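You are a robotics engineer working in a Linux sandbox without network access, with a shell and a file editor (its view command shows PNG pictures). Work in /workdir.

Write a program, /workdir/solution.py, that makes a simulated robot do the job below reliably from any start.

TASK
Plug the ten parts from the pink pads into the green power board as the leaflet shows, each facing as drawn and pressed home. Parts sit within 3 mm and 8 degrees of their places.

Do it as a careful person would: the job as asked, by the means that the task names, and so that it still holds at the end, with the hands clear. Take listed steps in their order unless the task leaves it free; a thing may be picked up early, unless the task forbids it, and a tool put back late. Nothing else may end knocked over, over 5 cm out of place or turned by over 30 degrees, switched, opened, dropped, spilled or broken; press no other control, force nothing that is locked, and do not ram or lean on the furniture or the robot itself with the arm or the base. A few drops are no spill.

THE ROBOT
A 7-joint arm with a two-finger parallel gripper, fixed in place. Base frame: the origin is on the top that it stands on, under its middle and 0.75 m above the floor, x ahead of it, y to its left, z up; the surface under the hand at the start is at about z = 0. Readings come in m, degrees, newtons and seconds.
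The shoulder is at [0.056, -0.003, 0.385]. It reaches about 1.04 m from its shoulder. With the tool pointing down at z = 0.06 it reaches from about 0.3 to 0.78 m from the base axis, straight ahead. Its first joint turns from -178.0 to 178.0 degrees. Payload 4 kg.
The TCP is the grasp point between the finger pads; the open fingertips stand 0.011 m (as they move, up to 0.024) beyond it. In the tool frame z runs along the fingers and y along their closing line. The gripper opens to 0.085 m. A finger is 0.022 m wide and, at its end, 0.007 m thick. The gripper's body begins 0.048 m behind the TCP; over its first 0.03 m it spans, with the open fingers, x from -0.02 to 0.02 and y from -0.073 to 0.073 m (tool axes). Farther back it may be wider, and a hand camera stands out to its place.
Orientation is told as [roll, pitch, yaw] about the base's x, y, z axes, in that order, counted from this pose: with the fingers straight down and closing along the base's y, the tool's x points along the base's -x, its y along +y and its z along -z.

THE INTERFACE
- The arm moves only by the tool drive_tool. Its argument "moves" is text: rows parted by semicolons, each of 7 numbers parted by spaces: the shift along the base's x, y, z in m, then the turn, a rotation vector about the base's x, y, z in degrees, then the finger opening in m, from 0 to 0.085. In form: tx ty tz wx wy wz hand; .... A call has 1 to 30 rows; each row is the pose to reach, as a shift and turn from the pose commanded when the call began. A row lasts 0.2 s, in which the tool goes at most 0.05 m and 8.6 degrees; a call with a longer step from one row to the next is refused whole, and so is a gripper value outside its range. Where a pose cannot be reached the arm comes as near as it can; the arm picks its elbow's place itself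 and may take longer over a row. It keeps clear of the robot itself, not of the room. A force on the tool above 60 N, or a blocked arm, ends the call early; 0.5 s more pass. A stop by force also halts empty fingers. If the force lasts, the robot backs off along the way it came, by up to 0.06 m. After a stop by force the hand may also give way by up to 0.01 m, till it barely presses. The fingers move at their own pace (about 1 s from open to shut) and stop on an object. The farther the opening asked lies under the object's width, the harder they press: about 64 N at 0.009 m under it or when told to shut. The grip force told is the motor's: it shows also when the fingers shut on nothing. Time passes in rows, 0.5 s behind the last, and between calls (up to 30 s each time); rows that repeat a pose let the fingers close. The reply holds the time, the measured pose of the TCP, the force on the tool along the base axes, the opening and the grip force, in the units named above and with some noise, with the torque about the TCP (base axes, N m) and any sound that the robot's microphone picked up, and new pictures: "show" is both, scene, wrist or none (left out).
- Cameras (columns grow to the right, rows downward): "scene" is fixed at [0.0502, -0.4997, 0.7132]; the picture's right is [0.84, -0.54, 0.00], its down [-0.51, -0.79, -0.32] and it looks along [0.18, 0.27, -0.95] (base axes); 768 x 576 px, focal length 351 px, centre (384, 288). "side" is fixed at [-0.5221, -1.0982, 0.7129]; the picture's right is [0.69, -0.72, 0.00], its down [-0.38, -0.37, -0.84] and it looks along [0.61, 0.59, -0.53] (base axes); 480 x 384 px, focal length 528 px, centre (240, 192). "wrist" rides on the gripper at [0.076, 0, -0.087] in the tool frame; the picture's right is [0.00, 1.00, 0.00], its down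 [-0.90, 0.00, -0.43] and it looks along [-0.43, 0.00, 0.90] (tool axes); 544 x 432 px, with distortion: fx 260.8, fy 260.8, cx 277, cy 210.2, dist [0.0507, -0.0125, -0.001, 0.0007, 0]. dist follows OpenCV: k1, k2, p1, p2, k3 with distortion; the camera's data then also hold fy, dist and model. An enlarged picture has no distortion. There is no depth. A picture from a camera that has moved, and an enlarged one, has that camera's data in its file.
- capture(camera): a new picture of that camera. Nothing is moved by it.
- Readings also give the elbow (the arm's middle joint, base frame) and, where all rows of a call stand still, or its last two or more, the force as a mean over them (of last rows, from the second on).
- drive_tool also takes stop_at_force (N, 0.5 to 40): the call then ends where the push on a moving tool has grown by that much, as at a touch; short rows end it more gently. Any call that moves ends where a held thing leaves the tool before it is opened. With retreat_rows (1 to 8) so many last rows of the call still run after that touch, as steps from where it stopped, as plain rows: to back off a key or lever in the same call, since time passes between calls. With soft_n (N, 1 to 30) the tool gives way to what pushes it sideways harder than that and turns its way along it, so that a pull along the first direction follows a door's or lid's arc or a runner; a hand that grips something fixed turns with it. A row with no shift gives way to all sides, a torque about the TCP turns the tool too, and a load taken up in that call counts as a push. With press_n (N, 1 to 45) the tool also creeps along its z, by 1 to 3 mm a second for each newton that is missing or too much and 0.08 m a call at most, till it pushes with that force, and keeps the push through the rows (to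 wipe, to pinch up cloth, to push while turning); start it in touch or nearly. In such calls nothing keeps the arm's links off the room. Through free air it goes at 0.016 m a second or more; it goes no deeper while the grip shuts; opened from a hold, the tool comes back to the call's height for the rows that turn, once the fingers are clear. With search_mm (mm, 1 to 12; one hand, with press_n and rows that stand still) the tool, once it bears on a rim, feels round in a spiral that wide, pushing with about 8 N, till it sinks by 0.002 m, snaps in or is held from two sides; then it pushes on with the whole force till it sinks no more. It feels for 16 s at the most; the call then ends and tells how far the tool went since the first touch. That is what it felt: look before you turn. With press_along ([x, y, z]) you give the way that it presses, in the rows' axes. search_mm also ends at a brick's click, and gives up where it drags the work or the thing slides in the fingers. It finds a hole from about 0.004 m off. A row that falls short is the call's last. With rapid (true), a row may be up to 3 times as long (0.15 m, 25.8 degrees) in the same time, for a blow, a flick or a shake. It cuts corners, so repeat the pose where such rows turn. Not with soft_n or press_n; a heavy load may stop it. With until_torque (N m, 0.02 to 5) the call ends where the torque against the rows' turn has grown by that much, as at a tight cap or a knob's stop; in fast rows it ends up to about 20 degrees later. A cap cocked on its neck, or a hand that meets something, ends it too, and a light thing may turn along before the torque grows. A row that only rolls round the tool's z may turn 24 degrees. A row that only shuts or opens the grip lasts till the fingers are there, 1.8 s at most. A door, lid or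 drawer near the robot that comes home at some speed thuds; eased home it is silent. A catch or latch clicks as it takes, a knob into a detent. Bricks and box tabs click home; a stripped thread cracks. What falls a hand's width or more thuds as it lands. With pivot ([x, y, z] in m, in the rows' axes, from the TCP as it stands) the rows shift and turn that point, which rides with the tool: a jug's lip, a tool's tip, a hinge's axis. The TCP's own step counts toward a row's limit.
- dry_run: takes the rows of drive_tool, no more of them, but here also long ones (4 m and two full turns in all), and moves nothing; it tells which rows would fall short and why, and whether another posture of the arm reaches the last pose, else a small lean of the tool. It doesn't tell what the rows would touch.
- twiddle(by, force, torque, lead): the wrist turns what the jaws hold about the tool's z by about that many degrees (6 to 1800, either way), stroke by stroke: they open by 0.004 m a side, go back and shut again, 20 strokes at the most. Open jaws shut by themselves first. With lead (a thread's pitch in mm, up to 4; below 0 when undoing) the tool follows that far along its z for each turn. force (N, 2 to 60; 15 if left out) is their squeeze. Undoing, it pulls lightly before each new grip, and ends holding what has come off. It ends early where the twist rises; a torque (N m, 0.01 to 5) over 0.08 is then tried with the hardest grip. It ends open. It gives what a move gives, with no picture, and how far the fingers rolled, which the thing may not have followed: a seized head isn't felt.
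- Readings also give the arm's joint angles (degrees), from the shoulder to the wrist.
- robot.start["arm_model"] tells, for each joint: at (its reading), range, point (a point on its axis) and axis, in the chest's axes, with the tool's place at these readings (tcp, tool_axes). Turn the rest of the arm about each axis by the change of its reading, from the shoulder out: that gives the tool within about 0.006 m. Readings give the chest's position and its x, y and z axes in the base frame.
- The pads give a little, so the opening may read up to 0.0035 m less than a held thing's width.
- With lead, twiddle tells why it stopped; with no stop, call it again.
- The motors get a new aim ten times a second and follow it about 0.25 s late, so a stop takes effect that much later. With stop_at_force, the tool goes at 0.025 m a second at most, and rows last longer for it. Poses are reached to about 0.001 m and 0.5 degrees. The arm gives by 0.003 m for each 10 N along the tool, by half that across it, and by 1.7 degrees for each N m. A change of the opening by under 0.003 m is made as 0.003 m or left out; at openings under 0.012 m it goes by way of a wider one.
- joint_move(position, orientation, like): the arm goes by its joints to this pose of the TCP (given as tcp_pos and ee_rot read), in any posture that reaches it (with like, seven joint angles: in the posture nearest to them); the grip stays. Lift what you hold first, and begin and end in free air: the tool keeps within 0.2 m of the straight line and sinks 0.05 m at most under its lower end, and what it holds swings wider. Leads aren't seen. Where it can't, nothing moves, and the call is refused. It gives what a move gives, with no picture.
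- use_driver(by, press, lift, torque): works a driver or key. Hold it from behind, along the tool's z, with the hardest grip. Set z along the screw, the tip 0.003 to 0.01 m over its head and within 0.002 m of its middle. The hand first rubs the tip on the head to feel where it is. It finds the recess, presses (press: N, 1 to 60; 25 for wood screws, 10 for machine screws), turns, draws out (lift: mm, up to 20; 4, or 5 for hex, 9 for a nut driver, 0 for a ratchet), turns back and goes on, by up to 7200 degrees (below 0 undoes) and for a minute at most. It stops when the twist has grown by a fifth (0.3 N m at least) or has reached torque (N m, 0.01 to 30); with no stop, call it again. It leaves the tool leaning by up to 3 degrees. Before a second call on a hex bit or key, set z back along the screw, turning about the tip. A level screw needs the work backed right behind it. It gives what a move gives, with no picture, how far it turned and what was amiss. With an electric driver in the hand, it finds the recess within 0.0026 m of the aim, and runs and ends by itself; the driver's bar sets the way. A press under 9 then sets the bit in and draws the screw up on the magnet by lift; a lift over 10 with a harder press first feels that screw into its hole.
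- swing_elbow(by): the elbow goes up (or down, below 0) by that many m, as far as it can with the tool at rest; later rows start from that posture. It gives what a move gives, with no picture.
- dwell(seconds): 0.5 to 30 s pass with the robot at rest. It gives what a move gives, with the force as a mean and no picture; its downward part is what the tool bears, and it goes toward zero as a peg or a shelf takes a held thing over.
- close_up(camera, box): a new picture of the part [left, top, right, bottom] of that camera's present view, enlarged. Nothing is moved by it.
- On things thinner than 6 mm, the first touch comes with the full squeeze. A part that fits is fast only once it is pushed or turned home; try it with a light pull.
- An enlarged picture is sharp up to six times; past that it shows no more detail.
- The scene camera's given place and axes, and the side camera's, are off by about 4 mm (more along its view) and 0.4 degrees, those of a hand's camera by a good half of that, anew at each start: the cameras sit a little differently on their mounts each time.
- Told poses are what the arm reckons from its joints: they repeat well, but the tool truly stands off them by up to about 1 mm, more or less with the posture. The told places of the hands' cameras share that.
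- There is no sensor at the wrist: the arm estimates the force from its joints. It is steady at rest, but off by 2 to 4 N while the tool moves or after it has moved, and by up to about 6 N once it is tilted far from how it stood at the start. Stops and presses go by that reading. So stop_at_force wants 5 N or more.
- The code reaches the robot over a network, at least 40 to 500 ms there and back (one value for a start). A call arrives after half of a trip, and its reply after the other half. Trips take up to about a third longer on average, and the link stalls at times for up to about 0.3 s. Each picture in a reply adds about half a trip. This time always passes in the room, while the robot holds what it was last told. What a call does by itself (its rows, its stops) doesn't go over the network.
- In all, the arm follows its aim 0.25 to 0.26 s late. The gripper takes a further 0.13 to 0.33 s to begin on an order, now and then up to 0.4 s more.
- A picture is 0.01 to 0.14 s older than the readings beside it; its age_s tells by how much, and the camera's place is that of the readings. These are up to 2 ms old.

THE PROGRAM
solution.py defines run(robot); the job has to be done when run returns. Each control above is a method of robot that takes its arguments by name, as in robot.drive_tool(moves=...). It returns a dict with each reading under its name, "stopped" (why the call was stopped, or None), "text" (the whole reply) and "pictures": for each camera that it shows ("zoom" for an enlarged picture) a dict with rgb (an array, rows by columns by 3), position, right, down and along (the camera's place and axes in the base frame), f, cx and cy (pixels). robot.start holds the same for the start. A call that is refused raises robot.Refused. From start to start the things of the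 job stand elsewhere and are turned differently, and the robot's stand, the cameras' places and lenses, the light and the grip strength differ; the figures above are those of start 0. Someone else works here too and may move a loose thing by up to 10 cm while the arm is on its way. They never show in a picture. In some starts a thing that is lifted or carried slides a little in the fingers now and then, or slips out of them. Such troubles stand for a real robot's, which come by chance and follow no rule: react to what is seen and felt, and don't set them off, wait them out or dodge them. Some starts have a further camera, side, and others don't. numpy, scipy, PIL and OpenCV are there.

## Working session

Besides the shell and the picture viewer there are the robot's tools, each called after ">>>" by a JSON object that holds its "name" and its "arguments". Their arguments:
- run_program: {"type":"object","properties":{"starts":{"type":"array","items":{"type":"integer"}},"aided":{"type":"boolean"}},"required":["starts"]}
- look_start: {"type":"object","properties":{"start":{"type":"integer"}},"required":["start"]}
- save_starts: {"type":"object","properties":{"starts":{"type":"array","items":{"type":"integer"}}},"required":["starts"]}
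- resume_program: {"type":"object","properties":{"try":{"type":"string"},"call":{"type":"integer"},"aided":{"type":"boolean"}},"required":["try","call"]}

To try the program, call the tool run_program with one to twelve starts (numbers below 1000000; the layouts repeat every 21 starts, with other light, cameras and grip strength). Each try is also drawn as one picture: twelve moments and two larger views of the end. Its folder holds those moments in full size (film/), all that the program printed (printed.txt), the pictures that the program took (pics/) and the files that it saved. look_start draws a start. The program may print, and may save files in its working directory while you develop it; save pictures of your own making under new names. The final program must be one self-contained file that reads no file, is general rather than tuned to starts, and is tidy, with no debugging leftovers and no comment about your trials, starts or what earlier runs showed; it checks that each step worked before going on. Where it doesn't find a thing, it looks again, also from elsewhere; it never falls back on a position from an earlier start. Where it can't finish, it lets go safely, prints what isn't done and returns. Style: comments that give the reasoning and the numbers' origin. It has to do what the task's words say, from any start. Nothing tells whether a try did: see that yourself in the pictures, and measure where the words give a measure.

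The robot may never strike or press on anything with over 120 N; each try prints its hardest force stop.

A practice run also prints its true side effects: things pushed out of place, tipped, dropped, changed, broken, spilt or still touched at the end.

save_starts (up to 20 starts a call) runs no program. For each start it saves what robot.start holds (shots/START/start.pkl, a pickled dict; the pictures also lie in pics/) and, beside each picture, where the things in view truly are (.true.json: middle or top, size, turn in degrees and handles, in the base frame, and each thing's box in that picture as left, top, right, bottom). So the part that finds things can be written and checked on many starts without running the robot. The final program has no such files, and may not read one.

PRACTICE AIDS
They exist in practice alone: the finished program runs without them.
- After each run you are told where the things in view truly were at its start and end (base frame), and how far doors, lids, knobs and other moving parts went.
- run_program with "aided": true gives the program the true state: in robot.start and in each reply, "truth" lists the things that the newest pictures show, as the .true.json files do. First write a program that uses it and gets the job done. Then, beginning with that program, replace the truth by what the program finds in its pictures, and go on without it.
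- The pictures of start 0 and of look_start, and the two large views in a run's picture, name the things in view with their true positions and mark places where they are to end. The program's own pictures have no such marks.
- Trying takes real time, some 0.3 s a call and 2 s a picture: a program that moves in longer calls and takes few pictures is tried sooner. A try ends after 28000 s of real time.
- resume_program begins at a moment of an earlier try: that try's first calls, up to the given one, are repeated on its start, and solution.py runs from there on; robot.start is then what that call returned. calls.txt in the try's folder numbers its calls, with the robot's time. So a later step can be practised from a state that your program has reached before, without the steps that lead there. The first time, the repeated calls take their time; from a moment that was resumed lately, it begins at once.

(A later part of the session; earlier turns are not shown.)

```bash
cd /workdir && ls -la . src dev && cat mk.sh && wc -l src/*.py && cat src/a_geom.py src/a_space.py
```

```text
.:
total 116
drwxr-xr-x  9 agent agent  4096 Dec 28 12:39 .
drwxr-xr-x 22 root  root   4096 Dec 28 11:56 ..
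drwxr-xr-x  2 agent agent  4096 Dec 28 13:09 __pycache__
drwxr-xr-x  2 agent agent  4096 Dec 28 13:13 dev
-rwxr-xr-x  1 agent agent   138 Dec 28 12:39 mk.sh
drwxr-xr-x  2 agent agent  4096 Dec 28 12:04 pics
drwxr-xr-x 23 agent agent  4096 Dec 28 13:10 runs
drwxr-xr-x 42 agent agent  4096 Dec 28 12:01 shots
-rw-r--r--  1 agent agent 66217 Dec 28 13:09 solution.py
drwxr-xr-x  2 agent agent  4096 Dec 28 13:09 src
drwxr-xr-x  3 agent agent  4096 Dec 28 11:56 start0
-rw-r--r--  1 agent agent   813 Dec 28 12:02 tab.py

dev:
total 192
drwxr-xr-x 2 agent agent  4096 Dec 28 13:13 .
drwxr-xr-x 9 agent agent  4096 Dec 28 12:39 ..
-rw-r--r-- 1 agent agent  1276 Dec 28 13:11 a1.py
-rw-r--r-- 1 agent agent   901 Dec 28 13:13 a2.py
-rw-r--r-- 1 agent agent  1668 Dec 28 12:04 base.py
-rw-r--r-- 1 agent agent  3466 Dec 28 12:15 calb.py
-rw-r--r-- 1 agent agent   564 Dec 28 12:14 calb2.py
-rw-r--r-- 1 agent agent   580 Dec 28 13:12 calb3.py
-rw-r--r-- 1 agent agent  1430 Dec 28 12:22 calf.py
-rw-r--r-- 1 agent agent  1509 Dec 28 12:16 calp.py
-rw-r--r-- 1 agent agent  3666 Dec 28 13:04 calq.py
-rw-r--r-- 1 agent agent  2426 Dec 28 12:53 cals.py
-rw-r--r-- 1 agent agent  1438 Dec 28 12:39 col1.py
-rw-r--r-- 1 agent agent  1958 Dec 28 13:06 data.py
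-rw-r--r-- 1 agent agent   980 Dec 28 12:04 ex1.py
-rw-r--r-- 1 agent agent  1973 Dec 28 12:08 ex2.py
-rw-r--r-- 1 agent agent  2453 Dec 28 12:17 ex3.py
-rw-r--r-- 1 agent agent   612 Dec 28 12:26 ex4.py
-rw-r--r-- 1 agent agent   656 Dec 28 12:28 ex5.py
-rw-r--r-- 1 agent agent   622 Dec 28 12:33 ex6.py
-rw-r--r-- 1 agent agent  1185 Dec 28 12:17 exh.py
-rw-r--r-- 1 agent agent  4402 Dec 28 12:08 kin.py
-rw-r--r-- 1 agent agent  3027 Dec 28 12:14 lib.py
-rw-r--r-- 1 agent agent   647 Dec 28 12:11 mont.py
-rw-r--r-- 1 agent agent  2799 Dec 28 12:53 pads.pkl
-rw-r--r-- 1 agent agent  3238 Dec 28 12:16 parts0.py
-rw-r--r-- 1 agent agent 18310 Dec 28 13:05 ref.pkl
-rw-r--r-- 1 agent agent   714 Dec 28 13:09 sv.py
-rw-r--r-- 1 agent agent   723 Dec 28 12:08 t1.py
-rw-r--r-- 1 agent agent  1792 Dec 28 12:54 t10.py
-rw-r--r-- 1 agent agent  1327 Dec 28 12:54 t11.py
-rw-r--r-- 1 agent agent   986 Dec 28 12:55 t12.py
-rw-r--r-- 1 agent agent  1439 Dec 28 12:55 t13.py
-rw-r--r-- 1 agent agent  1057 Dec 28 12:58 t14.py
-rw-r--r-- 1 agent agent  1101 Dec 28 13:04 t15.py
-rw-r--r-- 1 agent agent  1148 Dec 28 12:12 t2.py
-rw-r--r-- 1 agent agent   906 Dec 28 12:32 t3.py
-rw-r--r-- 1 agent agent  1197 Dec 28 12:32 t4.py
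-rw-r--r-- 1 agent agent  1584 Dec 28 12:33 t5.py
-rw-r--r-- 1 agent agent  1098 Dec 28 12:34 t6.py
-rw-r--r-- 1 agent agent   911 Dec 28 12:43 t7.py
-rw-r--r-- 1 agent agent  1594 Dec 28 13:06 t8.py
-rw-r--r-- 1 agent agent   566 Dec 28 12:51 t9.py

src:
total 92
drwxr-xr-x 2 agent agent  4096 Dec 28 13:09 .
drwxr-xr-x 9 agent agent  4096 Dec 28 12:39 ..
-rw-r--r-- 1 agent agent  1559 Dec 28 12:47 a_geom.py
-rw-r--r-- 1 agent agent  2923 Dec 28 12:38 a_space.py
-rw-r--r-- 1 agent agent 12637 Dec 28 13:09 b_shape.py
-rw-r--r-- 1 agent agent  8794 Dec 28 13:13 d_models.py
-rw-r--r-- 1 agent agent 13449 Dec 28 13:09 e_arm.py
-rw-r--r-- 1 agent agent 11194 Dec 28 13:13 f_sight.py
-rw-r--r-- 1 agent agent  2717 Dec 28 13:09 g_plane.py
-rw-r--r-- 1 agent agent 13180 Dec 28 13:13 h_bench.py
#!/bin/bash
# mk.sh [extra files]: build solution.py
cd /workdir; cat src/[a-y]_*.py "$@" > solution.py; python -m py_compile solution.py
   68 src/a_geom.py
   65 src/a_space.py
  229 src/b_shape.py
  161 src/d_models.py
  242 src/e_arm.py
  203 src/f_sight.py
   53 src/g_plane.py
  227 src/h_bench.py
 1248 total
import functools
import itertools

import cv2
import numpy as np
from scipy.ndimage import gaussian_filter
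from scipy.optimize import least_squares
from scipy.spatial.transform import Rotation

# ----------------------------------------------------------------------------
# Poses: 4 x 4 matrices, in mm
# ----------------------------------------------------------------------------

EX, EY, EZ = np.eye(3)


def pose(R=np.eye(3), p=(0, 0, 0)):
    T = np.eye(4)
    T[:3, :3], T[:3, 3] = R, p
    return T


def shift(p):
    return pose(p=p)


def unit(v):
    return v / np.maximum(np.linalg.norm(v, axis=-1, keepdims=True), 1e-9)


def turn(axis, degrees):
    return Rotation.from_rotvec(unit(np.asarray(axis, float)) * np.radians(degrees)).as_matrix()


def rotvec(R):
    return Rotation.from_matrix(R).as_rotvec()


def angle(R):
    return np.degrees(np.arccos(np.clip((np.trace(R[:3, :3]) - 1) / 2, -1, 1)))


def inv(T):
    return pose(T[:3, :3].T, -T[:3, :3].T @ T[:3, 3])


def carry(T, points):
    return np.asarray(points, float) @ T[:3, :3].T + T[:3, 3]


def nudged(T, step):
    """T shifted by step[:3] and turned about its own origin by step[3:] (radians, outer axes)."""
    return pose(Rotation.from_rotvec(step[3:]).as_matrix() @ T[:3, :3], T[:3, 3] + step[:3])


def difference(T, T0):
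    """The step that nudges T0 to T."""
    return np.r_[T[:3, 3] - T0[:3, 3], rotvec(T[:3, :3] @ T0[:3, :3].T)]


def heading(v):
    return np.degrees(np.arctan2(v[1], v[0]))


def squared_up(R):
    return Rotation.from_matrix(R).as_matrix()


# ----------------------------------------------------------------------------
# Solids: turned boxes, as arrays of (three axes, middle, half sizes), for clearances
# ----------------------------------------------------------------------------

def solids(*spans):
    spans = np.sort(np.array(spans, float).reshape(-1, 3, 2), axis=2)
    return np.concatenate([np.tile(np.eye(3), (len(spans), 1, 1)), spans.mean(2)[:, None],
                           np.ptp(spans, axis=2)[:, None] / 2], axis=1)


def placed(T, boxes):
    boxes = boxes.copy()
    boxes[:, :4] = boxes[:, :4] @ T[:3, :3].T
    boxes[:, 3] += T[:3, 3]
    return boxes


def clearance(A, B, shifts=np.zeros((1, 3)), enough=12.0):
    """Least gap between the solids A, moved by each shift, and the solids B; below 0 they overlap.

    The gap is the widest along the 15 axes that can part two boxes, and is told up to `enough`.
    """
    middle = shifts.mean(0)
    apart = A[:, None, 3] + middle - B[None, :, 3]
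    outside = np.maximum(np.abs(np.einsum("abk,bik->abi", apart, B[:, :3])) - B[:, 4], 0)
    radius = np.linalg.norm(A[:, 4], axis=1) + np.linalg.norm(shifts - middle, axis=1).max()
    i, j = np.nonzero(np.linalg.norm(outside, axis=2) < radius[:, None] + enough)
    a, b = A[i], B[j]
    crossed = unit(np.cross(a[:, :3, None], b[:, None, :3]).reshape(-1, 9, 3))
    axes = np.concatenate([a[:, :3], b[:, :3], crossed], axis=1)
    depth = sum((np.abs(axes @ c[:, :3].transpose(0, 2, 1)) * c[:, None, 4]).sum(2) for c in (a, b))
    depth[np.linalg.norm(axes, axis=2) < 0.5] = np.inf
    gaps = np.abs(axes @ (a[:, 3] - b[:, 3])[..., None] + axes @ shifts.T) - depth[..., None]
    return gaps.max(1).min(0, initial=enough)


def fingertip(gap):
    """How far the tips stand beyond the TCP: each finger swings on a link 57.5 mm long."""
    return np.sqrt(57.5 ** 2 - (gap / 2 - 5.5) ** 2) - 33.3


def finger_spans(gap):
    tip, y = fingertip(gap), gap / 2
    return [spans for s in (1, -1) for spans in (
        ((-11, 11), (s * y, s * (y + 7.4)), (tip - 38, tip)),
        ((-8, 8), (s * (y + 7), s * (y + 14)), (tip - 44, tip - 6)),
        ((-15, 15), (s * (y + 1), s * (y + 34)), (tip - 56, tip - 43)))]


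def hand(gap):
    """Fingers, links, body, cable box, camera, vision module and wrist, in the tool frame.

    The sizes are read off square-on pictures; all but the fingers have about 4 mm to spare.
    """
    tip, y = fingertip(gap), gap / 2
    return solids(*finger_spans(gap),
                  ((-23, 23), span(0, 2 * min(y + 49, 78)), (tip - 72, tip - 55)),
                  ((-24, 24), span(0, 132 + 0.3 * gap), (-104, tip - 70)),
                  ((-43, 43), (-46, 46), (-150, -99)),
                  ((-58, -28), (-24, 24), (-135, -81)),
                  ((60, 101), (-19, 19), (-130, -80)),
                  ((0, 88), (-54, 54), (-185, -128)),
                  ((-49, 49), (-49, 49), (-358, -150)))
```

```bash
cd /workdir && cat src/b_shape.py src/d_models.py
```

```text
# ----------------------------------------------------------------------------
# Shapes made of coloured boxes, and fitting their edges to pictures
# ----------------------------------------------------------------------------

def box(x, y, z, colour, radius=0.0):
    """A box from its three spans; a span of no length makes it a print on a face."""
    return np.array([x[0], y[0], z[0]], float), np.array([x[1], y[1], z[1]], float), colour, radius


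def span(middle, length):
    return middle - length / 2, middle + length / 2


def entry(lo, hi, origin, rays):
    """For each ray and box, how many ray lengths from the origin it enters (inf: never)."""
    scale = (1 / np.where(np.abs(rays) < 1e-9, 1e-9, rays)).astype(np.float32)
    near, far = np.float32(0), np.float32(np.inf)
    for k in range(3):
        a = np.float32(lo[:, k] - origin[k]) * scale[..., k, None]
        b = np.float32(hi[:, k] - origin[k]) * scale[..., k, None]
        near, far = np.maximum(near, np.minimum(a, b)), np.minimum(far, np.maximum(a, b))
    return np.where(near <= far, near, np.inf)


class Shape:
    def __init__(self, boxes, pitch=1.0):
        self.boxes = boxes
        self.lo, self.hi = (np.array([b[i] for b in boxes]) for i in (0, 1))
        self.solid = (self.hi - self.lo).min(1) > 0
        self.size = self.hi.max(0) - self.lo.min(0)
        self.middle = (self.hi.max(0) + self.lo.min(0)) / 2
        self.solids = solids(*np.dstack([self.lo, self.hi])[self.solid])
        self.corners = np.array([c for lo, hi in zip(self.lo[self.solid], self.hi[self.solid])
                                 for c in itertools.product(*zip(lo, hi))])
        rows = []
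        for index, (lo, hi, colour, radius) in enumerate(boxes):
            for k, i, j in ((0, 1, 2), (1, 2, 0), (2, 0, 1)):
                count = int((hi[k] - lo[k]) / pitch + 0.27) * (colour != "text")  # lettering has no outline
                sides = [(-1, 1) if hi[a] > lo[a] else (0,) for a in (i, j)]
                for si, sj in itertools.product(*sides):
                    n1, n2 = np.eye(3)[i] * si, np.eye(3)[j] * sj
                    core = (lo + hi) / 2 + (n1 + n2) * ((hi - lo) / 2 - radius)
                    for t in (np.arange(count) + 0.5) / max(count, 1) - 0.5:
                        rows.append(np.r_[core + np.eye(3)[k] * t * (hi[k] - lo[k] - 2 * radius),
                                          np.eye(3)[k], n1, n2, radius, index])
        rows = np.array(rows)
        self.core, self.way, self.n1, self.n2 = (rows[:, a:a + 3] for a in (0, 3, 6, 9))
        self.radius, self.owner = rows[:, 12:13], rows[:, 13].astype(int)
        # Prints are known to be lighter (+1) or darker (-1) than what surrounds them.
        light = np.array([1 if b[2] in ("white", "yellow") else -1 for b in boxes])
        self.tone = (light * ~self.solid)[self.owner]

    def hides(self, eye, points, owner=None):
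        """Which points lie behind one of the boxes (other than their own) for that eye."""
        rays = points - eye
        first = entry(self.lo[self.solid] + 0.03, self.hi[self.solid] - 0.03, eye, rays)
        if owner is not None:
            first[owner[:, None] == np.flatnonzero(self.solid)] = np.inf
        return first.min(1) < 1 - 0.05 / np.linalg.norm(rays, axis=1)

    def hit(self, eye, rays):
        """The first box along each ray, and how far it is (inf: none). Prints lie on top of their face."""
        far = entry(self.lo, self.hi, eye, rays)
        return (far * (1 - 1e-4 * ~self.solid)).argmin(-1), far.min(-1)

    def aspects(self):
        """For 400 directions of view: 90 points spread over what shows, their boxes, and the area."""
        z = np.linspace(-0.9975, 0.9975, 400)
        spiral = np.arange(400) * np.pi * (3 - np.sqrt(5))
        ways = np.c_[np.sqrt(1 - z * z) * np.cos(spiral), np.sqrt(1 - z * z) * np.sin(spiral), z]
        scatter = (np.arange(500)[:, None] * [0.7548777, 0.5698403]) % 1  # fills a square evenly
        points, boxes, areas = [], [], []
        for way in ways:
            across = unit(np.cross(way, EZ))
            plane = np.array([across, np.cross(way, across)])
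            flat = (self.corners - self.middle) @ plane.T
            eye = self.middle + 1000 * way
            rays = self.middle + (flat.min(0) + scatter * np.ptp(flat, axis=0)) @ plane - eye
            first, far = self.hit(eye, rays)
            shown = np.flatnonzero(np.isfinite(far))
            some = np.resize(shown, 90)
            points.append(eye + rays[some] * far[some, None] - self.middle)
            boxes.append(first[some])
            areas.append(np.ptp(flat, axis=0).prod() * len(shown) / len(rays))
        return np.float32(ways), np.float32(points), np.array(boxes), np.array(areas)

    def edges(self, eye):
        """Points on all edges as they appear from the eye, and which of them show."""
        sight = eye - self.core
        f1, f2 = (sight * self.n1).sum(1) > 0, (sight * self.n2).sum(1) > 0
        # A rounded edge appears at its crest between two seen faces, else where the sight grazes it.
        crest = unit(self.n1 + self.n2)
        graze = unit(np.cross(self.way, sight))
        graze *= np.sign((graze * crest).sum(1, keepdims=True))
        points = self.core + self.radius * np.where((f1 & f2)[:, None], crest, graze)
        shown = f1 | f2 | ~self.solid[self.owner]
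        shown[shown] = ~self.hides(eye, points[shown], self.owner[shown])
        return points, shown


class View:
    """One picture, undistorted, with its camera's pose T (right, down, along)."""

    def __init__(self, picture, T=None):
        self.rgb, self.f = np.ascontiguousarray(picture["rgb"], np.uint8), picture["f"]
        self.centre = np.array([picture["cx"], picture["cy"]]) - 0.5
        if picture.get("dist") is not None:
            K = np.array([[self.f, 0, self.centre[0]], [0, self.f, self.centre[1]], [0, 0, 1]])
            self.rgb = cv2.undistort(self.rgb, K, np.array(picture["dist"], float))
        axes = np.array([picture[k] for k in ("right", "down", "along")], float).T
        self.T = pose(squared_up(axes), 1000 * np.array(picture["position"], float)) if T is None else T
        self.size = np.array(self.rgb.shape[1::-1])
        # Colour gradients as a tensor, relative to the brightness so that shaded edges count too.
        soft = cv2.GaussianBlur(self.rgb.astype(np.float32), (0, 0), 1.0)
        level = cv2.GaussianBlur(soft.mean(2), (0, 0), 2.0)[..., None] + 40
        gx, gy = (cv2.Sobel(soft, cv2.CV_32F, a, 1 - a, scale=1 / 8) / level for a in (1, 0))
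        self.tensor = np.dstack([(gx * gx).sum(2), (gx * gy).sum(2), (gy * gy).sum(2)])
        self.slope = np.dstack([gx.sum(2), gy.sum(2)])

    def project(self, points):
        c = carry(inv(self.T), points)
        return self.f * c[..., :2] / np.maximum(c[..., 2:], 1) + self.centre

    def rays(self, pixels):
        flat = (np.asarray(pixels, float) - self.centre) / self.f
        return np.concatenate([flat, np.ones_like(flat[..., :1])], -1) @ self.T[:3, :3].T

    def on_level(self, pixels, z):
        rays = self.rays(pixels)
        return self.T[:3, 3] + rays * (z - self.T[2, 3]) / np.minimum(rays[..., 2:], -1e-3)

    def inside(self, pixels, border=0):
        return ((pixels >= border) & (pixels <= self.size - 1 - border)).all(-1)


def sample(image, pixels):
    return cv2.remap(image, np.float32(pixels), None, cv2.INTER_LINEAR)


class Matches:
    """For each visible edge point of a shape, the picture's four best edges along its normal."""

    def __init__(self, shape, T, view, reach, others=()):
        eye = view.T[:3, 3]
        points, shown = shape.edges(carry(inv(T), eye))
        world = carry(T, points)
        shown &= view.inside(view.project(world), 4)
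        for other, where in others:
            back = inv(where)
            shown[shown] = ~other.hides(carry(back, eye), carry(back, world[shown]))
        self.view, self.index = view, np.flatnonzero(shown)
        self.points, world = points[shown], world[shown]
        self.pixels = view.project(world)
        self.grain = np.maximum(carry(inv(view.T), world)[:, 2], 1) / view.f  # mm per pixel
        along = view.project(world + shape.way[shown] @ T[:3, :3].T) - self.pixels
        # Foreshortened edges crowd their points; weigh them by their length in the picture.
        self.length = np.minimum(np.linalg.norm(along, axis=1) * self.grain, 1)
        along = unit(along)
        self.normal = along[:, ::-1] * [1, -1]
        self.offset = self.strength = np.zeros((0, 4))
        if not len(world):
            return
        most = int(np.clip(reach / np.median(self.grain), 4, 40))
        steps = np.arange(-most - 1, most + 2)
        line = self.pixels[:, None] + steps[:, None] * self.normal[:, None]
        J = sum(sample(view.tensor, line + s * along[:, None]) for s in (-2, 0, 2)) / 3
        nx, ny = self.normal[:, :1], self.normal[:, 1:]
        across = J[..., 0] * nx * nx + 2 * J[..., 1] * nx * ny + J[..., 2] * ny * ny
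        # Edges that run more than about 25 degrees off the expected way cancel out here.
        value = np.sqrt(np.maximum(across - 4 * (J[..., 0] + J[..., 2] - across), 0))
        outward = view.project(world + 0.1 * (shape.n1 + shape.n2)[shown] @ T[:3, :3].T) - self.pixels
        rise = self.normal * (-shape.tone[shown] * (outward * self.normal).sum(1))[:, None]
        value *= (sample(view.slope, line) * rise[:, None]).sum(2) >= 0
        a, b, c = value[:, :-2], value[:, 1:-1], value[:, 2:]
        peak = np.where((b > a) & (b >= c), b, 0)
        place = steps[1:-1] + np.clip((c - a) / (2 * np.maximum(2 * b - a - c, 1e-9)), -0.5, 0.5)
        strength = peak ** 2 / (peak ** 2 + 0.025 ** 2)  # camera grain stays under 0.01
        best = np.argsort(-strength * (1 - 0.5 * np.abs(place) / most), axis=1)[:, :4]
        self.offset = np.take_along_axis(place, best, 1)
        self.strength = np.take_along_axis(strength, best, 1)

    def gaps(self, T, blur):
        """Gap (mm) from each point to its likely edge, its weight, and how well an edge is met."""
        moved = ((self.view.project(carry(T, self.points)) - self.pixels) * self.normal).sum(1)
        gap = (self.offset - moved[:, None]) * self.grain[:, None]
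        blur = np.maximum(blur, 0.8 * self.grain)[:, None]
        near = self.strength * np.exp(-0.5 * (gap / blur) ** 2)
        total = near.sum(1)
        return ((near * gap).sum(1) / (total + 1e-9), self.length * total / (total + 0.25),
                near.max(1, initial=0))

    def slopes(self, T):
        """How each point moves along its normal (mm) as T is nudged."""
        arm = self.points @ T[:3, :3].T
        c = carry(inv(self.view.T), arm + T[:3, 3])
        pull = np.c_[self.normal, -(self.normal * c[:, :2]).sum(1) / c[:, 2]] @ self.view.T[:3, :3].T
        return np.c_[pull, np.cross(arm, pull)]


def fit(shape, T, views, reaches=(2.5, 1.2, 0.6), prior=None, others=()):
    """Pull a shape's pose onto the edges in the views, searching within each reach (mm) in turn.

    prior is a pose and its 6 x 6 inverse covariance. Returns the pose and the share of the visible
    edges that were met.
    """
    # The tool stands off its told pose differently in each posture, so each of several views may slip.
    slips, give = np.zeros((len(views), 3)), 0.3 if len(views) > 1 else 0.01
    stiffness = np.diag([0.3] * 3 + [30] * 3 + [give ** -2] * slips.size)  # the first six only damp
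    for reach in reaches:
        found = [Matches(shape, shift(slip) @ T, view, reach, others) for view, slip in zip(views, slips)]
        for blur in reach * np.array([0.5, 0.4, 0.3, 0.25, 0.2]):
            H, g = stiffness.copy(), np.r_[np.zeros(6), -slips.ravel() / give ** 2]
            for m, slip, own in zip(found, slips, np.eye(len(views))):
                gap, weight, _ = m.gaps(shift(slip) @ T, blur)
                J = m.slopes(T)
                J = np.c_[J, np.kron(own, J[:, :3])]
                # Neighbouring points err alike, so each counts as if it were good to 0.3 mm only.
                H += J.T * weight @ J / 0.3 ** 2
                g += J.T @ (weight * gap) / 0.3 ** 2
            if prior is not None:
                H[:6, :6] += prior[1]
                g[:6] += prior[1] @ difference(prior[0], T)
            step = np.linalg.solve(H, g)
            T, slips = nudged(T, step[:6]), slips + step[6:].reshape(-1, 3)
    met = sum((m.gaps(shift(slip) @ T, 0.2)[2] * m.length).sum() for m, slip in zip(found, slips))
    return T, met / (sum(m.length.sum() for m in found) + 5)


# ----------------------------------------------------------------------------
# The things of the job. All sizes are measured from enlarged pictures.
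# ----------------------------------------------------------------------------

PITCH = 2.54  # of the pin headers
PCB_TOP, PAD_TOP, SEAT_TOP = 22.0, 6.0, 17.0  # above the bench


def pin_row(count, y):
    return [box(span(0, count * PITCH), span(y, 2.5), (0, 2.5), "black", 0.1)] + [
        box(span((i - (count - 1) / 2) * PITCH, 0.64), span(y, 0.64), (-6, 0), "gold") for i in range(count)]


class Kind:
    """A kind of part, in the axes that it has on the board and from the face that meets its socket.

    holds are the blocks that the fingers may close on, each with its axis and a cost; crown is where
    a finger presses it home; tells are the colours by which it is first noticed.
    """

    def __init__(self, name, boxes, holds, crown, tells, reversible=False):
        self.name, self.shape, self.crown, self.tells = name, Shape(boxes), np.array(crown, float), tells
        self.holds = [(axis, np.array(block, float), cost) for axis, block, cost in holds]
        self.turns = [np.eye(4), pose(turn(EZ, 180))][:1 + reversible]
        self.plug_length = -self.shape.lo[:, 2].min()
        self.radius = np.linalg.norm(self.shape.size) / 2
        volumes = (self.shape.hi - self.shape.lo).prod(1)
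        self.body = volumes @ (self.shape.hi + self.shape.lo) / 2 / volumes.sum()  # about its centre of mass
        # For clearances, all the pins count as one block.
        lo, hi = self.shape.lo[self.shape.solid], self.shape.hi[self.shape.solid]
        pins = hi[:, 2] <= 0
        self.solids = solids(*np.dstack([lo[~pins], hi[~pins]]), np.c_[lo[pins].min(0), hi[pins].max(0)])


CONTROLLER = Kind("controller", pin_row(15, 7.62) + pin_row(15, -7.62) + [
    box((-22, 22), (-9, 9), (2.5, 4.1), "navy", 0.2),
    box((-23.6, -15.5), (-4.55, 4.55), (4.1, 8.0), "yellow", 0.6),
    box((-13.5, -10.5), (-2, 2), (4.1, 6.1), "white", 0.1),
    box((-8.5, -3.5), (-2.5, 2.5), (4.1, 5.1), "black", 0.1),
    box((-0.5, 16.5), (-6, 6), (4.1, 7.0), "metal", 0.2)],
    holds=[(1, ((-10, 10), (-9, 9), (0, 4.1)), 0), (0, ((-23.7, 22), (-4, 4), (2.5, 4.1)), 1.5)],
    crown=(1, 0, 7), tells=("navy", "yellow"))

DISPLAY = Kind("display", pin_row(7, 11.5) + pin_row(4, -11.5) + [
    box((-17, 17), (-14, 14), (2.5, 4.1), "white", 0.2),
    box((-15.5, 15.5), (-12, 8), (4.1, 8.0), "black", 0.3),
    box((-9, 9), (9.3, 12.75), (4.1, 5.25), "yellow", 0.2)],
    holds=[(0, ((-17, 17), (-5, 5), (2.5, 4.1)), 0), (1, ((-5, 5), (-14, 14), (2.5, 4.1)), 0.5)],
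    crown=(0, 0, 8), tells=("black", "white", "yellow"))

DRIVER = Kind("driver", pin_row(8, 6.35) + pin_row(8, -6.35) + [
    box((-10.2, 10.2), (-7.8, 7.8), (2.5, 4.1), "purple", 0.2),
    box((-9.9, -5.4), (-4.5, 4.5), (4.1, 7.6), "yellow", 0.4)] + [
    box((-3.5, 7.5), span(2.57 * i, 1.05), (4.1, 14.9), "metal") for i in range(-2, 3)],
    holds=[(1, ((-3.5, 7.5), (-5.7, 5.7), (4.1, 14.9)), 0), (0, ((-3.5, 7.5), (-5.7, 5.7), (4.1, 14.9)), 0.3),
           (0, ((-10.2, 10.2), (-7.8, 7.8), (0, 4.1)), 0.3), (1, ((-8, 8), (-7.8, 7.8), (0, 4.1)), 0.5)],
    crown=(2, 0, 14.9), tells=("purple", "yellow"))

RADIO = Kind("radio", pin_row(6, 0) + [
    box((-10, 10), (0, 1.6), (2.5, 32.7), "teal", 0.2),
    box((-7.55, 7.55), (-3, 0), (6.3, 21.2), "metal", 0.2)],
    holds=[(1, ((-7.5, 7.5), (-3, 1.6), (6.3, 21.2)), 0), (0, ((-10, 10), (0, 1.6), (8, 28)), 1)],
    crown=(0, 0.8, 32.7), tells=("teal",))

RELAY = Kind("relay", [
    box((-10.85, 10.85), (-7.4, 7.4), (0, 24), "black", 0.7),
    box((-10.5, -6.4), (-7.62, 7.62), (13.8, 24.1), "white", 0.1),
    box((-6.4, -5.2), (-5.5, 5.5), (24, 24), "white"),
    box((-5.2, 9.5), (-4, 4), (24, 24), "text")] + [
    box(span(-7, 0.85), span(y, 3.7), (-8.1, 0), "metal") for y in (-3, 3)] + [
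    box(span(x, 3.7), span(0, 0.85), (-8.1, 0), "metal") for x in (1, 6)],
    holds=[(1, ((-8, 8), (-7.5, 7.5), (3, 21)), 0), (0, ((-10.85, 10.85), (-5, 5), (3, 21)), 0),
           (2, ((-7, 7), (-2, 2), (-8, 24)), 3)],
    crown=(0, 0, 24), tells=("black", "white"))


def fuse(colour):
    return Kind(f"{colour} fuse", [
        box((-9.27, 9.27), (-1.9, 1.9), (0, 10), colour, 0.4),
        box((-9.55, 9.55), (-2.6, 2.6), (10, 12.6), colour, 0.4)] + [
        box(span(x, 5.3), span(0, 0.65), (-6.5, 0), "metal") for x in (-4.65, 4.65)],
        holds=[(1, ((-7, 7), (-2.6, 2.6), (3, 12.5)), 0), (0, ((-9.55, 9.55), (-2, 2), (3, 12.5)), 0.2),
               (2, ((-7, 7), (-0.4, 0.4), (-6.3, 12.5)), 3)],
        crown=(0, 0, 12.5), tells=(colour,), reversible=True)


BLUE_FUSE, RED_FUSE = fuse("blue"), fuse("red")

PLUG = Kind("terminal plug", [
    box((-10.55, 10.55), (-6.45, 6.45), (0, 15), "green", 0.6),
    box((-9.5, 9.5), (-3, 3), (-7, 0), "green", 0.3)] + [
    box(span(x, 3.2), (-6.45, -6.45), span(6, 3.2), "black") for x in (-7.5, -2.5, 2.5, 7.5)] + [
    box((-9, 9), (-1.6, 1.6), (15, 15), "text")],
    holds=[(0, ((-10.5, 10.5), (-5, 5), (2, 14)), 0), (1, ((-8, 8), (-6.5, 6.5), (2, 14)), 0),
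           (2, ((-7, 7), (-3, 3), (-7, 15)), 1)],
    crown=(0, 0, 15), tells=("green",))


class Socket:
    """A place on the board, in the board's axes: x to the reader's right, y away, z up from the PCB."""

    def __init__(self, label, kind, x, y, outline, boxes):
        self.label, self.kind = label, kind
        self.home = shift((x, y, max(hi[2] for _, hi, _, _ in boxes)))
        (w, h), line = np.subtract(outline, (0.2, 0.35)), 0.7
        boxes = boxes + [box(span(0, w + line), span(0, h + line), (0, 0), "white"),
                         box(span(0, w - line), span(0, h - line), (0, 0), "board")]
        self.boxes = [(lo + (x, y, 0), hi + (x, y, 0), *rest) for lo, hi, *rest in boxes]


def headers(*rows):
    return [box(span(0, count * PITCH + 0.9), span(y, 3.25), (0, 8.5), "black", 0.1) for count, y in rows]


RELAY_BASE = [box(span(0, 22.2), span(0, 15.1), (0, 9), "grey", 0.5),
              box(span(-7, 1.5), span(0, 11), (9, 9), "black"), box(span(3.5, 10), span(0, 1.5), (9, 9), "black")]
FUSE_HOLDER = [box(span(0, 20), span(0, 6.2), (0, 9), "black", 0.3)] + [
    box(span(x, 6.9), span(0, 1.85), (9, 9), "yellow") for x in (-4.6, 4.6)]
WELL = [b for s in (1, -1) for b in (box(span(0, 19.5), span(4.05 * s, 1.6), (0, 9), "green", 0.1),
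                                     box(span(10.55 * s, 1.6), span(0, 9.7), (0, 9), "green", 0.1))]

# In the leaflet's order. The parts' axes are chosen so that each faces as drawn when they match the
# board's: yellow and white ends to the left, the display's yellow strip away from the reader, the
# radio's shield and the plug's wire holes towards the reader.
SOCKETS = [Socket("MCU", CONTROLLER, -62, 30, (48, 23), headers((15, 7.62), (15, -7.62))),
           Socket("DISPLAY", DISPLAY, -62, -28, (38, 32), headers((7, 11.5), (4, -11.5))),
           Socket("DRIVE A", DRIVER, -8, 32, (26, 21), headers((8, 6.35), (8, -6.35))),
           Socket("DRIVE B", DRIVER, -8, -28, (26, 21), headers((8, 6.35), (8, -6.35))),
           Socket("RADIO", RADIO, 34, 44, (24, 10), headers((6, 0))),
           Socket("RELAY 1", RELAY, 34, 2, (26, 19), RELAY_BASE),
           Socket("RELAY 2", RELAY, 34, -40, (26, 19), RELAY_BASE),
           Socket("15 A", BLUE_FUSE, 78, 4, (26, 12), FUSE_HOLDER),
           Socket("10 A", RED_FUSE, 78, 42, (26, 12), FUSE_HOLDER),
           Socket("POWER", PLUG, 78, -40, (26, 15), WELL)]

BOARD = Shape([box(span(0, 200), span(0, 124), (-1.6, 0), "board"),
               box(span(0, 215.6), span(0, 137.6), (-PCB_TOP, -14.4), "black", 0.3)]
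              + [b for socket in SOCKETS for b in socket.boxes], pitch=2.0)




class Pad:
    """A pink pad. Each seat is a block that holds one part upright: its kind, place and turn."""

    SEAT_SIZES = {CONTROLLER: (41, 18.5), DISPLAY: (24, 27.1), DRIVER: (22, 16.9), RADIO: (18.2, 4.2),
                  RELAY: (22, 15), BLUE_FUSE: (20, 5.8), RED_FUSE: (20, 5.8), PLUG: (24, 10.9)}

    def __init__(self, *seats):
        self.seats = [(kind, pose(turn(EZ, yaw), (x, y, SEAT_TOP))) for kind, x, y, yaw in seats]
        boxes = [box(span(0, 150), span(0, 160), (0, PAD_TOP), "pink", 0.3)]
        for kind, T in self.seats:
            w, h = np.abs(T[:2, :2]) @ self.SEAT_SIZES[kind]
            boxes.append(box(span(T[0, 3], w), span(T[1, 3], h), (PAD_TOP, SEAT_TOP), "pink", 0.2))
        self.shape = Shape(boxes, pitch=1.5)


PADS = [Pad((CONTROLLER, -32.4, 52.1, 0), (DISPLAY, 42.1, 48.1, 90), (DRIVER, -42, -2, 90),
            (DRIVER, 42.2, -8, 0), (RADIO, 0, -56.5, 0)),
        Pad((RELAY, -42.2, 50.3, 0), (RELAY, 42.2, 50.3, 90), (BLUE_FUSE, -42.1, -3.9, 90),
            (RED_FUSE, 42.1, -3.9, 0), (PLUG, 0, -55.1, 0))]
```

```bash
cd /workdir && cat src/e_arm.py
```

```text
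# ----------------------------------------------------------------------------
# The arm
# ----------------------------------------------------------------------------

class Mishap(Exception):
    """A step did not work; the job looks again and tries anew."""


class Slipped(Mishap):
    """The part has left the fingers."""


class Lost(Mishap):
    """A part is not to be found."""


TOOL_DOWN = np.diag([-1.0, 1.0, -1.0])
CAMERA = pose(np.array([[0, 1, 0], [-0.9026, 0, -0.4305], [-0.4305, 0, 0.9026]]).T, (76, 0, -87))
# The camera sees the fingertips 34 degrees off the tool's axis; a sight at 11 degrees is well clear of them.
SIGHT = turn(EY, -11) @ EZ


class Joints:
    """Forward and inverse kinematics, from the arm's own description. Angles in radians."""

    # Degrees kept from each joint's end stop, so that the short straight moves never meet one.
    SPARE = np.array([8, 6, 8, 2, 10, 4, 10])

    def __init__(self, start):
        model = start["arm_model"]
        chest = pose(np.array(start["chest axes"]).T, 1000 * np.array(start["chest position"]))
        self.at, self.limits = np.radians(model["at"]), np.radians(model["range"])
        self.points = carry(chest, 1000 * np.array(model["point"]))
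        self.axes = unit(np.array(model["axis"]) @ chest[:3, :3].T)
        self.tool = chest @ pose(squared_up(np.array(model["tool_axes"]).T), 1000 * np.array(model["tcp"]))
        upright, points, _ = self.forward(np.zeros(7))
        self.shoulder, self.upright = np.r_[points[0, :2], points[1, 2]], upright[:3, :3]
        self.upper, self.fore, self.hand = np.diff([*points[1::2, 2], upright[2, 3]])

    def forward(self, q):
        """The tool's pose, and a point on each joint's axis with that axis."""
        T, points, axes = np.eye(4), [], []
        turns = Rotation.from_rotvec(self.axes * (q - self.at)[:, None]).as_matrix()
        for R, point, axis in zip(turns, self.points, self.axes):
            points.append(carry(T, point))
            axes.append(T[:3, :3] @ axis)
            T = T @ pose(R, point - R @ point)
        return T @ self.tool, np.array(points), np.array(axes)

    def follow(self, q, T):
        """The posture nearest to q that reaches T, or None."""
        for _ in range(10):
            now, points, axes = self.forward(q)
            error = difference(T, now) * [1, 1, 1, 300, 300, 300]
            if np.abs(error).max() < 0.3:
                return q if (self.room(q) > self.SPARE / 2).all() else None
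            J = np.c_[np.cross(axes, now[:3, 3] - points), 300 * axes].T
            q = q + J.T @ np.linalg.solve(J @ J.T + 10 * np.eye(6), error)
        return None

    def room(self, q):
        return np.degrees(np.minimum(q - self.limits[:, 0], self.limits[:, 1] - q))

    def best(self, T, near=None):
        """The easiest posture for T and its cost (inf: out of reach), taking the links as straight."""
        reach = T[:3, 3] - self.hand * T[:3, 2] - self.shoulder
        d = np.linalg.norm(reach)
        bend = (d * d - self.upper ** 2 - self.fore ** 2) / (2 * self.upper * self.fore)
        if not -1 < bend < 0.95:  # an elbow straighter than 18 degrees moves the tool poorly
            return None, np.inf
        # The elbow lies on a circle about the line from shoulder to wrist; keep it on the upper half.
        swing = np.radians(np.arange(-60, 61, 5.0))[:, None]
        out = (d * d + self.upper ** 2 - self.fore ** 2) / (2 * d)
        aside = unit(np.cross(reach, EZ))
        elbow = reach * out / d + np.sqrt(self.upper ** 2 - out ** 2) * (
            np.cos(swing) * np.cross(aside, reach / d) + np.sin(swing) * aside)
        z3, z4 = elbow / self.upper, (reach - elbow) / self.fore
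        hinge = unit(np.cross(z3, z4))

        def euler(M):
            return np.stack([np.arctan2(M[:, 1, 2], M[:, 0, 2]), np.arccos(np.clip(M[:, 2, 2], -1, 1)),
                             np.arctan2(M[:, 2, 1], -M[:, 2, 0])], 1)

        shoulder = euler(np.stack([np.cross(hinge, z3), hinge, z3], 2)) * [1, 1, -1]
        wrist = euler(np.stack([np.cross(hinge, z4), hinge, z4], 1) @ T[:3, :3] @ self.upright.T) * [-1, 1, -1]
        q = np.concatenate([np.c_[shoulder, np.full(len(swing), np.arccos(bend)), w]
                            for w in (wrist, wrist * [1, -1, 1] + [np.pi, 0, np.pi])])
        q = (q + np.pi) % (2 * np.pi) - np.pi
        room = self.room(q)
        cost = np.tile(swing[:, 0], 2) ** 2 + (np.maximum(1 - room / 30, 0) ** 2).sum(1) + 0.5 * (q[:, 5] < 0)
        cost += np.maximum(1 - np.abs(q[:, 5]) / 0.25, 0)  # a straight wrist spins at each small move
        if near is not None:
            cost += 0.04 * ((q - near) ** 2).sum(1)
        cost[(room < self.SPARE).any(1)] = np.inf
        return q[cost.argmin()], cost.min()

    def posture(self, T, near=None):
        q, cost = self.best(T, near)
        return self.follow(q, T) if np.isfinite(cost) else None

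    def bulk(self, q, carried):
        """The solids of the forearm, and of all that the tool carries, in this posture."""
        T, points, axes = self.forward(q)
        along = unit(points[5] - points[3])
        across = unit(np.cross(axes[3], along))
        forearm = pose(np.array([across, np.cross(along, across), along]).T, points[3])
        return np.concatenate([placed(T, carried), placed(forearm, solids(((-52, 52), (-60, 60), (-50, self.fore))))])


class Arm:
    """The robot's controls in mm and poses. T is the tool as measured, aim as last commanded."""

    def __init__(self, robot):
        self.robot, self.joints = robot, Joints(robot.start)
        self.lens = robot.start["pictures"]["wrist"]
        self.camera = CAMERA
        self.snapped = False
        self.note(robot.start)
        self.aim, self.opening = self.T, min(self.gap, 85)

    def note(self, reply):
        self.T = pose(Rotation.from_euler("xyz", reply["ee_rot"], degrees=True).as_matrix() @ TOOL_DOWN,
                      1000 * np.array(reply["tcp_pos"]))
        self.q, self.gap = np.radians(reply["joint angles"]), 1000 * reply["finger_gap"]
        self.force, self.squeeze = np.array(reply["force"]), reply["gripper_force"]
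        heard = [line for line in reply["text"].splitlines() if line.startswith("heard")]
        self.snapped |= any(word in line for line in heard for word in ("snap", "click"))
        self.stopped = reply["stopped"]
        if self.stopped:
            self.aim = self.T
            if "left the tool" in self.stopped:
                raise Slipped("the part slipped out of the fingers")

    def glide(self, T, pace=20.0, opening=None, **options):
        """Go straight to T at `pace` mm a row; tells whether the move ran to its end."""
        self.opening = self.opening if opening is None else opening
        step = difference(T, self.aim) * [1, 1, 1, *[180 / np.pi] * 3]
        count = int(np.clip(np.ceil(max(np.linalg.norm(step[:3]) / pace, np.linalg.norm(step[3:]) / 5)), 1, 28))
        shares = np.minimum(np.arange(1, count + 2) / count, 1)  # a last row at rest lets the arm settle
        rows = [np.r_[share * step[:3] / 1000, share * step[3:], self.opening / 1000] for share in shares]
        try:
            reply = self.robot.drive_tool(moves="; ".join(" ".join(f"{v:.5f}" for v in row) for row in rows), **options)
        except self.robot.Refused as refusal:
            raise Mishap(f"a move was refused: {refusal}")
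        self.aim = T
        self.note(reply)
        return not self.stopped

    def settle(self, T, within=0.35):
        """Go to T in free air, and take out what the joints' friction leaves of the way."""
        self.glide(T)
        for _ in range(3):
            error = difference(T, self.T)
            if np.linalg.norm(error[:3]) < within:
                return
            if np.linalg.norm(error[:3]) > 4:
                raise Mishap("the tool fell short of its place")
            self.glide(nudged(self.aim, 0.8 * error))

    def grip(self, opening):
        self.opening = float(np.clip(opening, 0, 85))
        self.note(self.robot.drive_tool(moves=f"0 0 0 0 0 0 {self.opening / 1000:.4f}"))

    def is_clear(self, postures, carried, obstacles, margin):
        """Whether the way through these postures keeps the margin, or what its ends allow."""
        way = [postures[0]]
        for a, b in zip(postures, postures[1:]):
            # No point of the hand is farther than these levers (mm) from each joint.
            count = int(np.abs(b - a) @ [700, 700, 500, 500, 300, 350, 110] / 25) + 2
            way += list(np.linspace(a, b, count)[1:])
        ends = [clearance(self.joints.bulk(q, carried), obstacles, enough=margin)[0] for q in (way[0], way[-1])]
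        chunks = (np.concatenate([self.joints.bulk(q, carried) for q in way[first::4]]) for first in range(min(4, len(way))))
        return all(clearance(chunk, obstacles, enough=margin)[0] > min(ends) - 1.5 for chunk in chunks)

    def route(self, goal, carried, obstacles):
        """Postures that lead to the goal through free air, as low and as straight as will do."""
        ends = [self.joints.forward(q)[0] for q in (self.q, goal)]
        chance = np.random.default_rng(0)
        for lift, detours in ((0, 0), (25, 0), (60, 2), (120, 10), (0, 30), (200, 30), (60, 100)):
            a, b = (self.joints.follow(q, shift(lift * EZ) @ T) for q, T in zip((self.q, goal), ends))
            a, b = self.q if a is None else a, goal if b is None else b
            # A detour leans the upper arm back and opens the elbow, which raises the hand.
            bends = chance.normal([0, -0.3, 0, -0.3, 0, 0.2, 0], [0.25, 0.2, 0.2, 0.3, 0.2, 0.4, 0.3], (detours, 7))
            for bend in [np.zeros(7), *sorted(bends, key=np.linalg.norm)]:
                way = [self.q, a, (a + b) / 2 + bend, b, goal]
                if (self.joints.room(way[2]) > 1).all() and self.is_clear(way, carried, obstacles, 12):
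                    return way if bend.any() else [self.q, a, b, goal]
        raise Mishap("no clear way for the arm")

    def travel(self, goal, obstacles, load=solids()):
        """Go to a posture by the joints, in legs so short that the robot keeps to the checked way."""
        way = self.route(goal, np.concatenate([hand(self.gap), load]), obstacles)
        for a, b in zip(way, way[1:]):
            legs = int(np.ceil((np.abs(b - a) / np.radians([40, 25, 40, 40, 60, 45, 120])).max() - 0.01))
            for q in np.linspace(a, b, legs + 1)[1:]:
                T = self.joints.forward(q)[0]
                try:
                    reply = self.robot.joint_move(
                        position=(T[:3, 3] / 1000).tolist(), like=np.degrees(q).tolist(),
                        orientation=Rotation.from_matrix(T[:3, :3] @ TOOL_DOWN).as_euler("xyz", degrees=True).tolist())
                except self.robot.Refused as refusal:
                    raise Mishap(f"a move was refused: {refusal}")
                self.aim = T
                self.note(reply)
                if self.stopped:
                    raise Mishap(f"the arm was stopped: {self.stopped}")

    def face(self, target, distance, obstacles, taken=(), screens=solids(), load=solids()):
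        """Bring the camera to where it sees the target past the screens, from another side than those taken."""
        options = []
        for slant, azimuth in itertools.product((14, 26, 38), range(0, 360, 30)):
            outward = turn(EZ, azimuth) @ turn(EY, slant)
            apart = min((np.degrees(np.arccos(min(outward[:, 2] @ unit(eye - target), 1))) for eye in taken), default=90)
            beam = placed(pose(outward, target), solids(((-4, 4), (-4, 4), (10, distance))))
            # Views 40 degrees apart fix the depth about as well as the other two directions.
            fault = max(40 - apart, 0) / 8 + abs(slant - 26) / 40 + (8 - clearance(beam, screens, enough=8)[0]) / 6
            for yaw in range(0, 360, 30):
                R = turn(EZ, yaw) @ TOOL_DOWN
                R = turn(np.cross(outward[:, 2], R @ SIGHT), np.degrees(np.arccos(-outward[:, 2] @ R @ SIGHT))) @ R
                T = pose(R, target + distance * outward[:, 2] - R @ CAMERA[:3, 3])
                q, cost = self.joints.best(T, self.q)
                if np.isfinite(cost):
                    options.append((fault + cost + 0.15 * np.abs(q - self.q).sum(), T))
        carried = np.concatenate([hand(self.gap), load])
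        for _, T in sorted(options, key=lambda option: option[0]):
            q = self.joints.posture(T, self.q)
            if q is not None and clearance(self.joints.bulk(q, carried), obstacles)[0] > 11:
                return self.travel(q, obstacles, load)
        raise Mishap("no place to look from")

    def look(self, target, width):
        """A picture from the hand camera, enlarged to show `width` mm across at the target."""
        x, y, z = carry(inv(self.T @ self.camera), target)
        whole = np.array(self.lens["rgb"].shape[1::-1], float)
        size = np.clip(width * self.lens["f"] / z / whole[0], 1 / 6, 0.95) * whole
        middle = self.lens["f"] * np.array([x, y]) / z + [self.lens["cx"], self.lens["cy"]]
        corner = np.clip(middle - size / 2, 0, whole - size)
        reply = self.robot.close_up(camera="wrist", box=np.r_[corner, corner + size].tolist())
        # The camera's place is taken from the tool's, so that what it sees is right for the fingers.
        return View(reply["pictures"]["zoom"], self.T @ self.camera)
```

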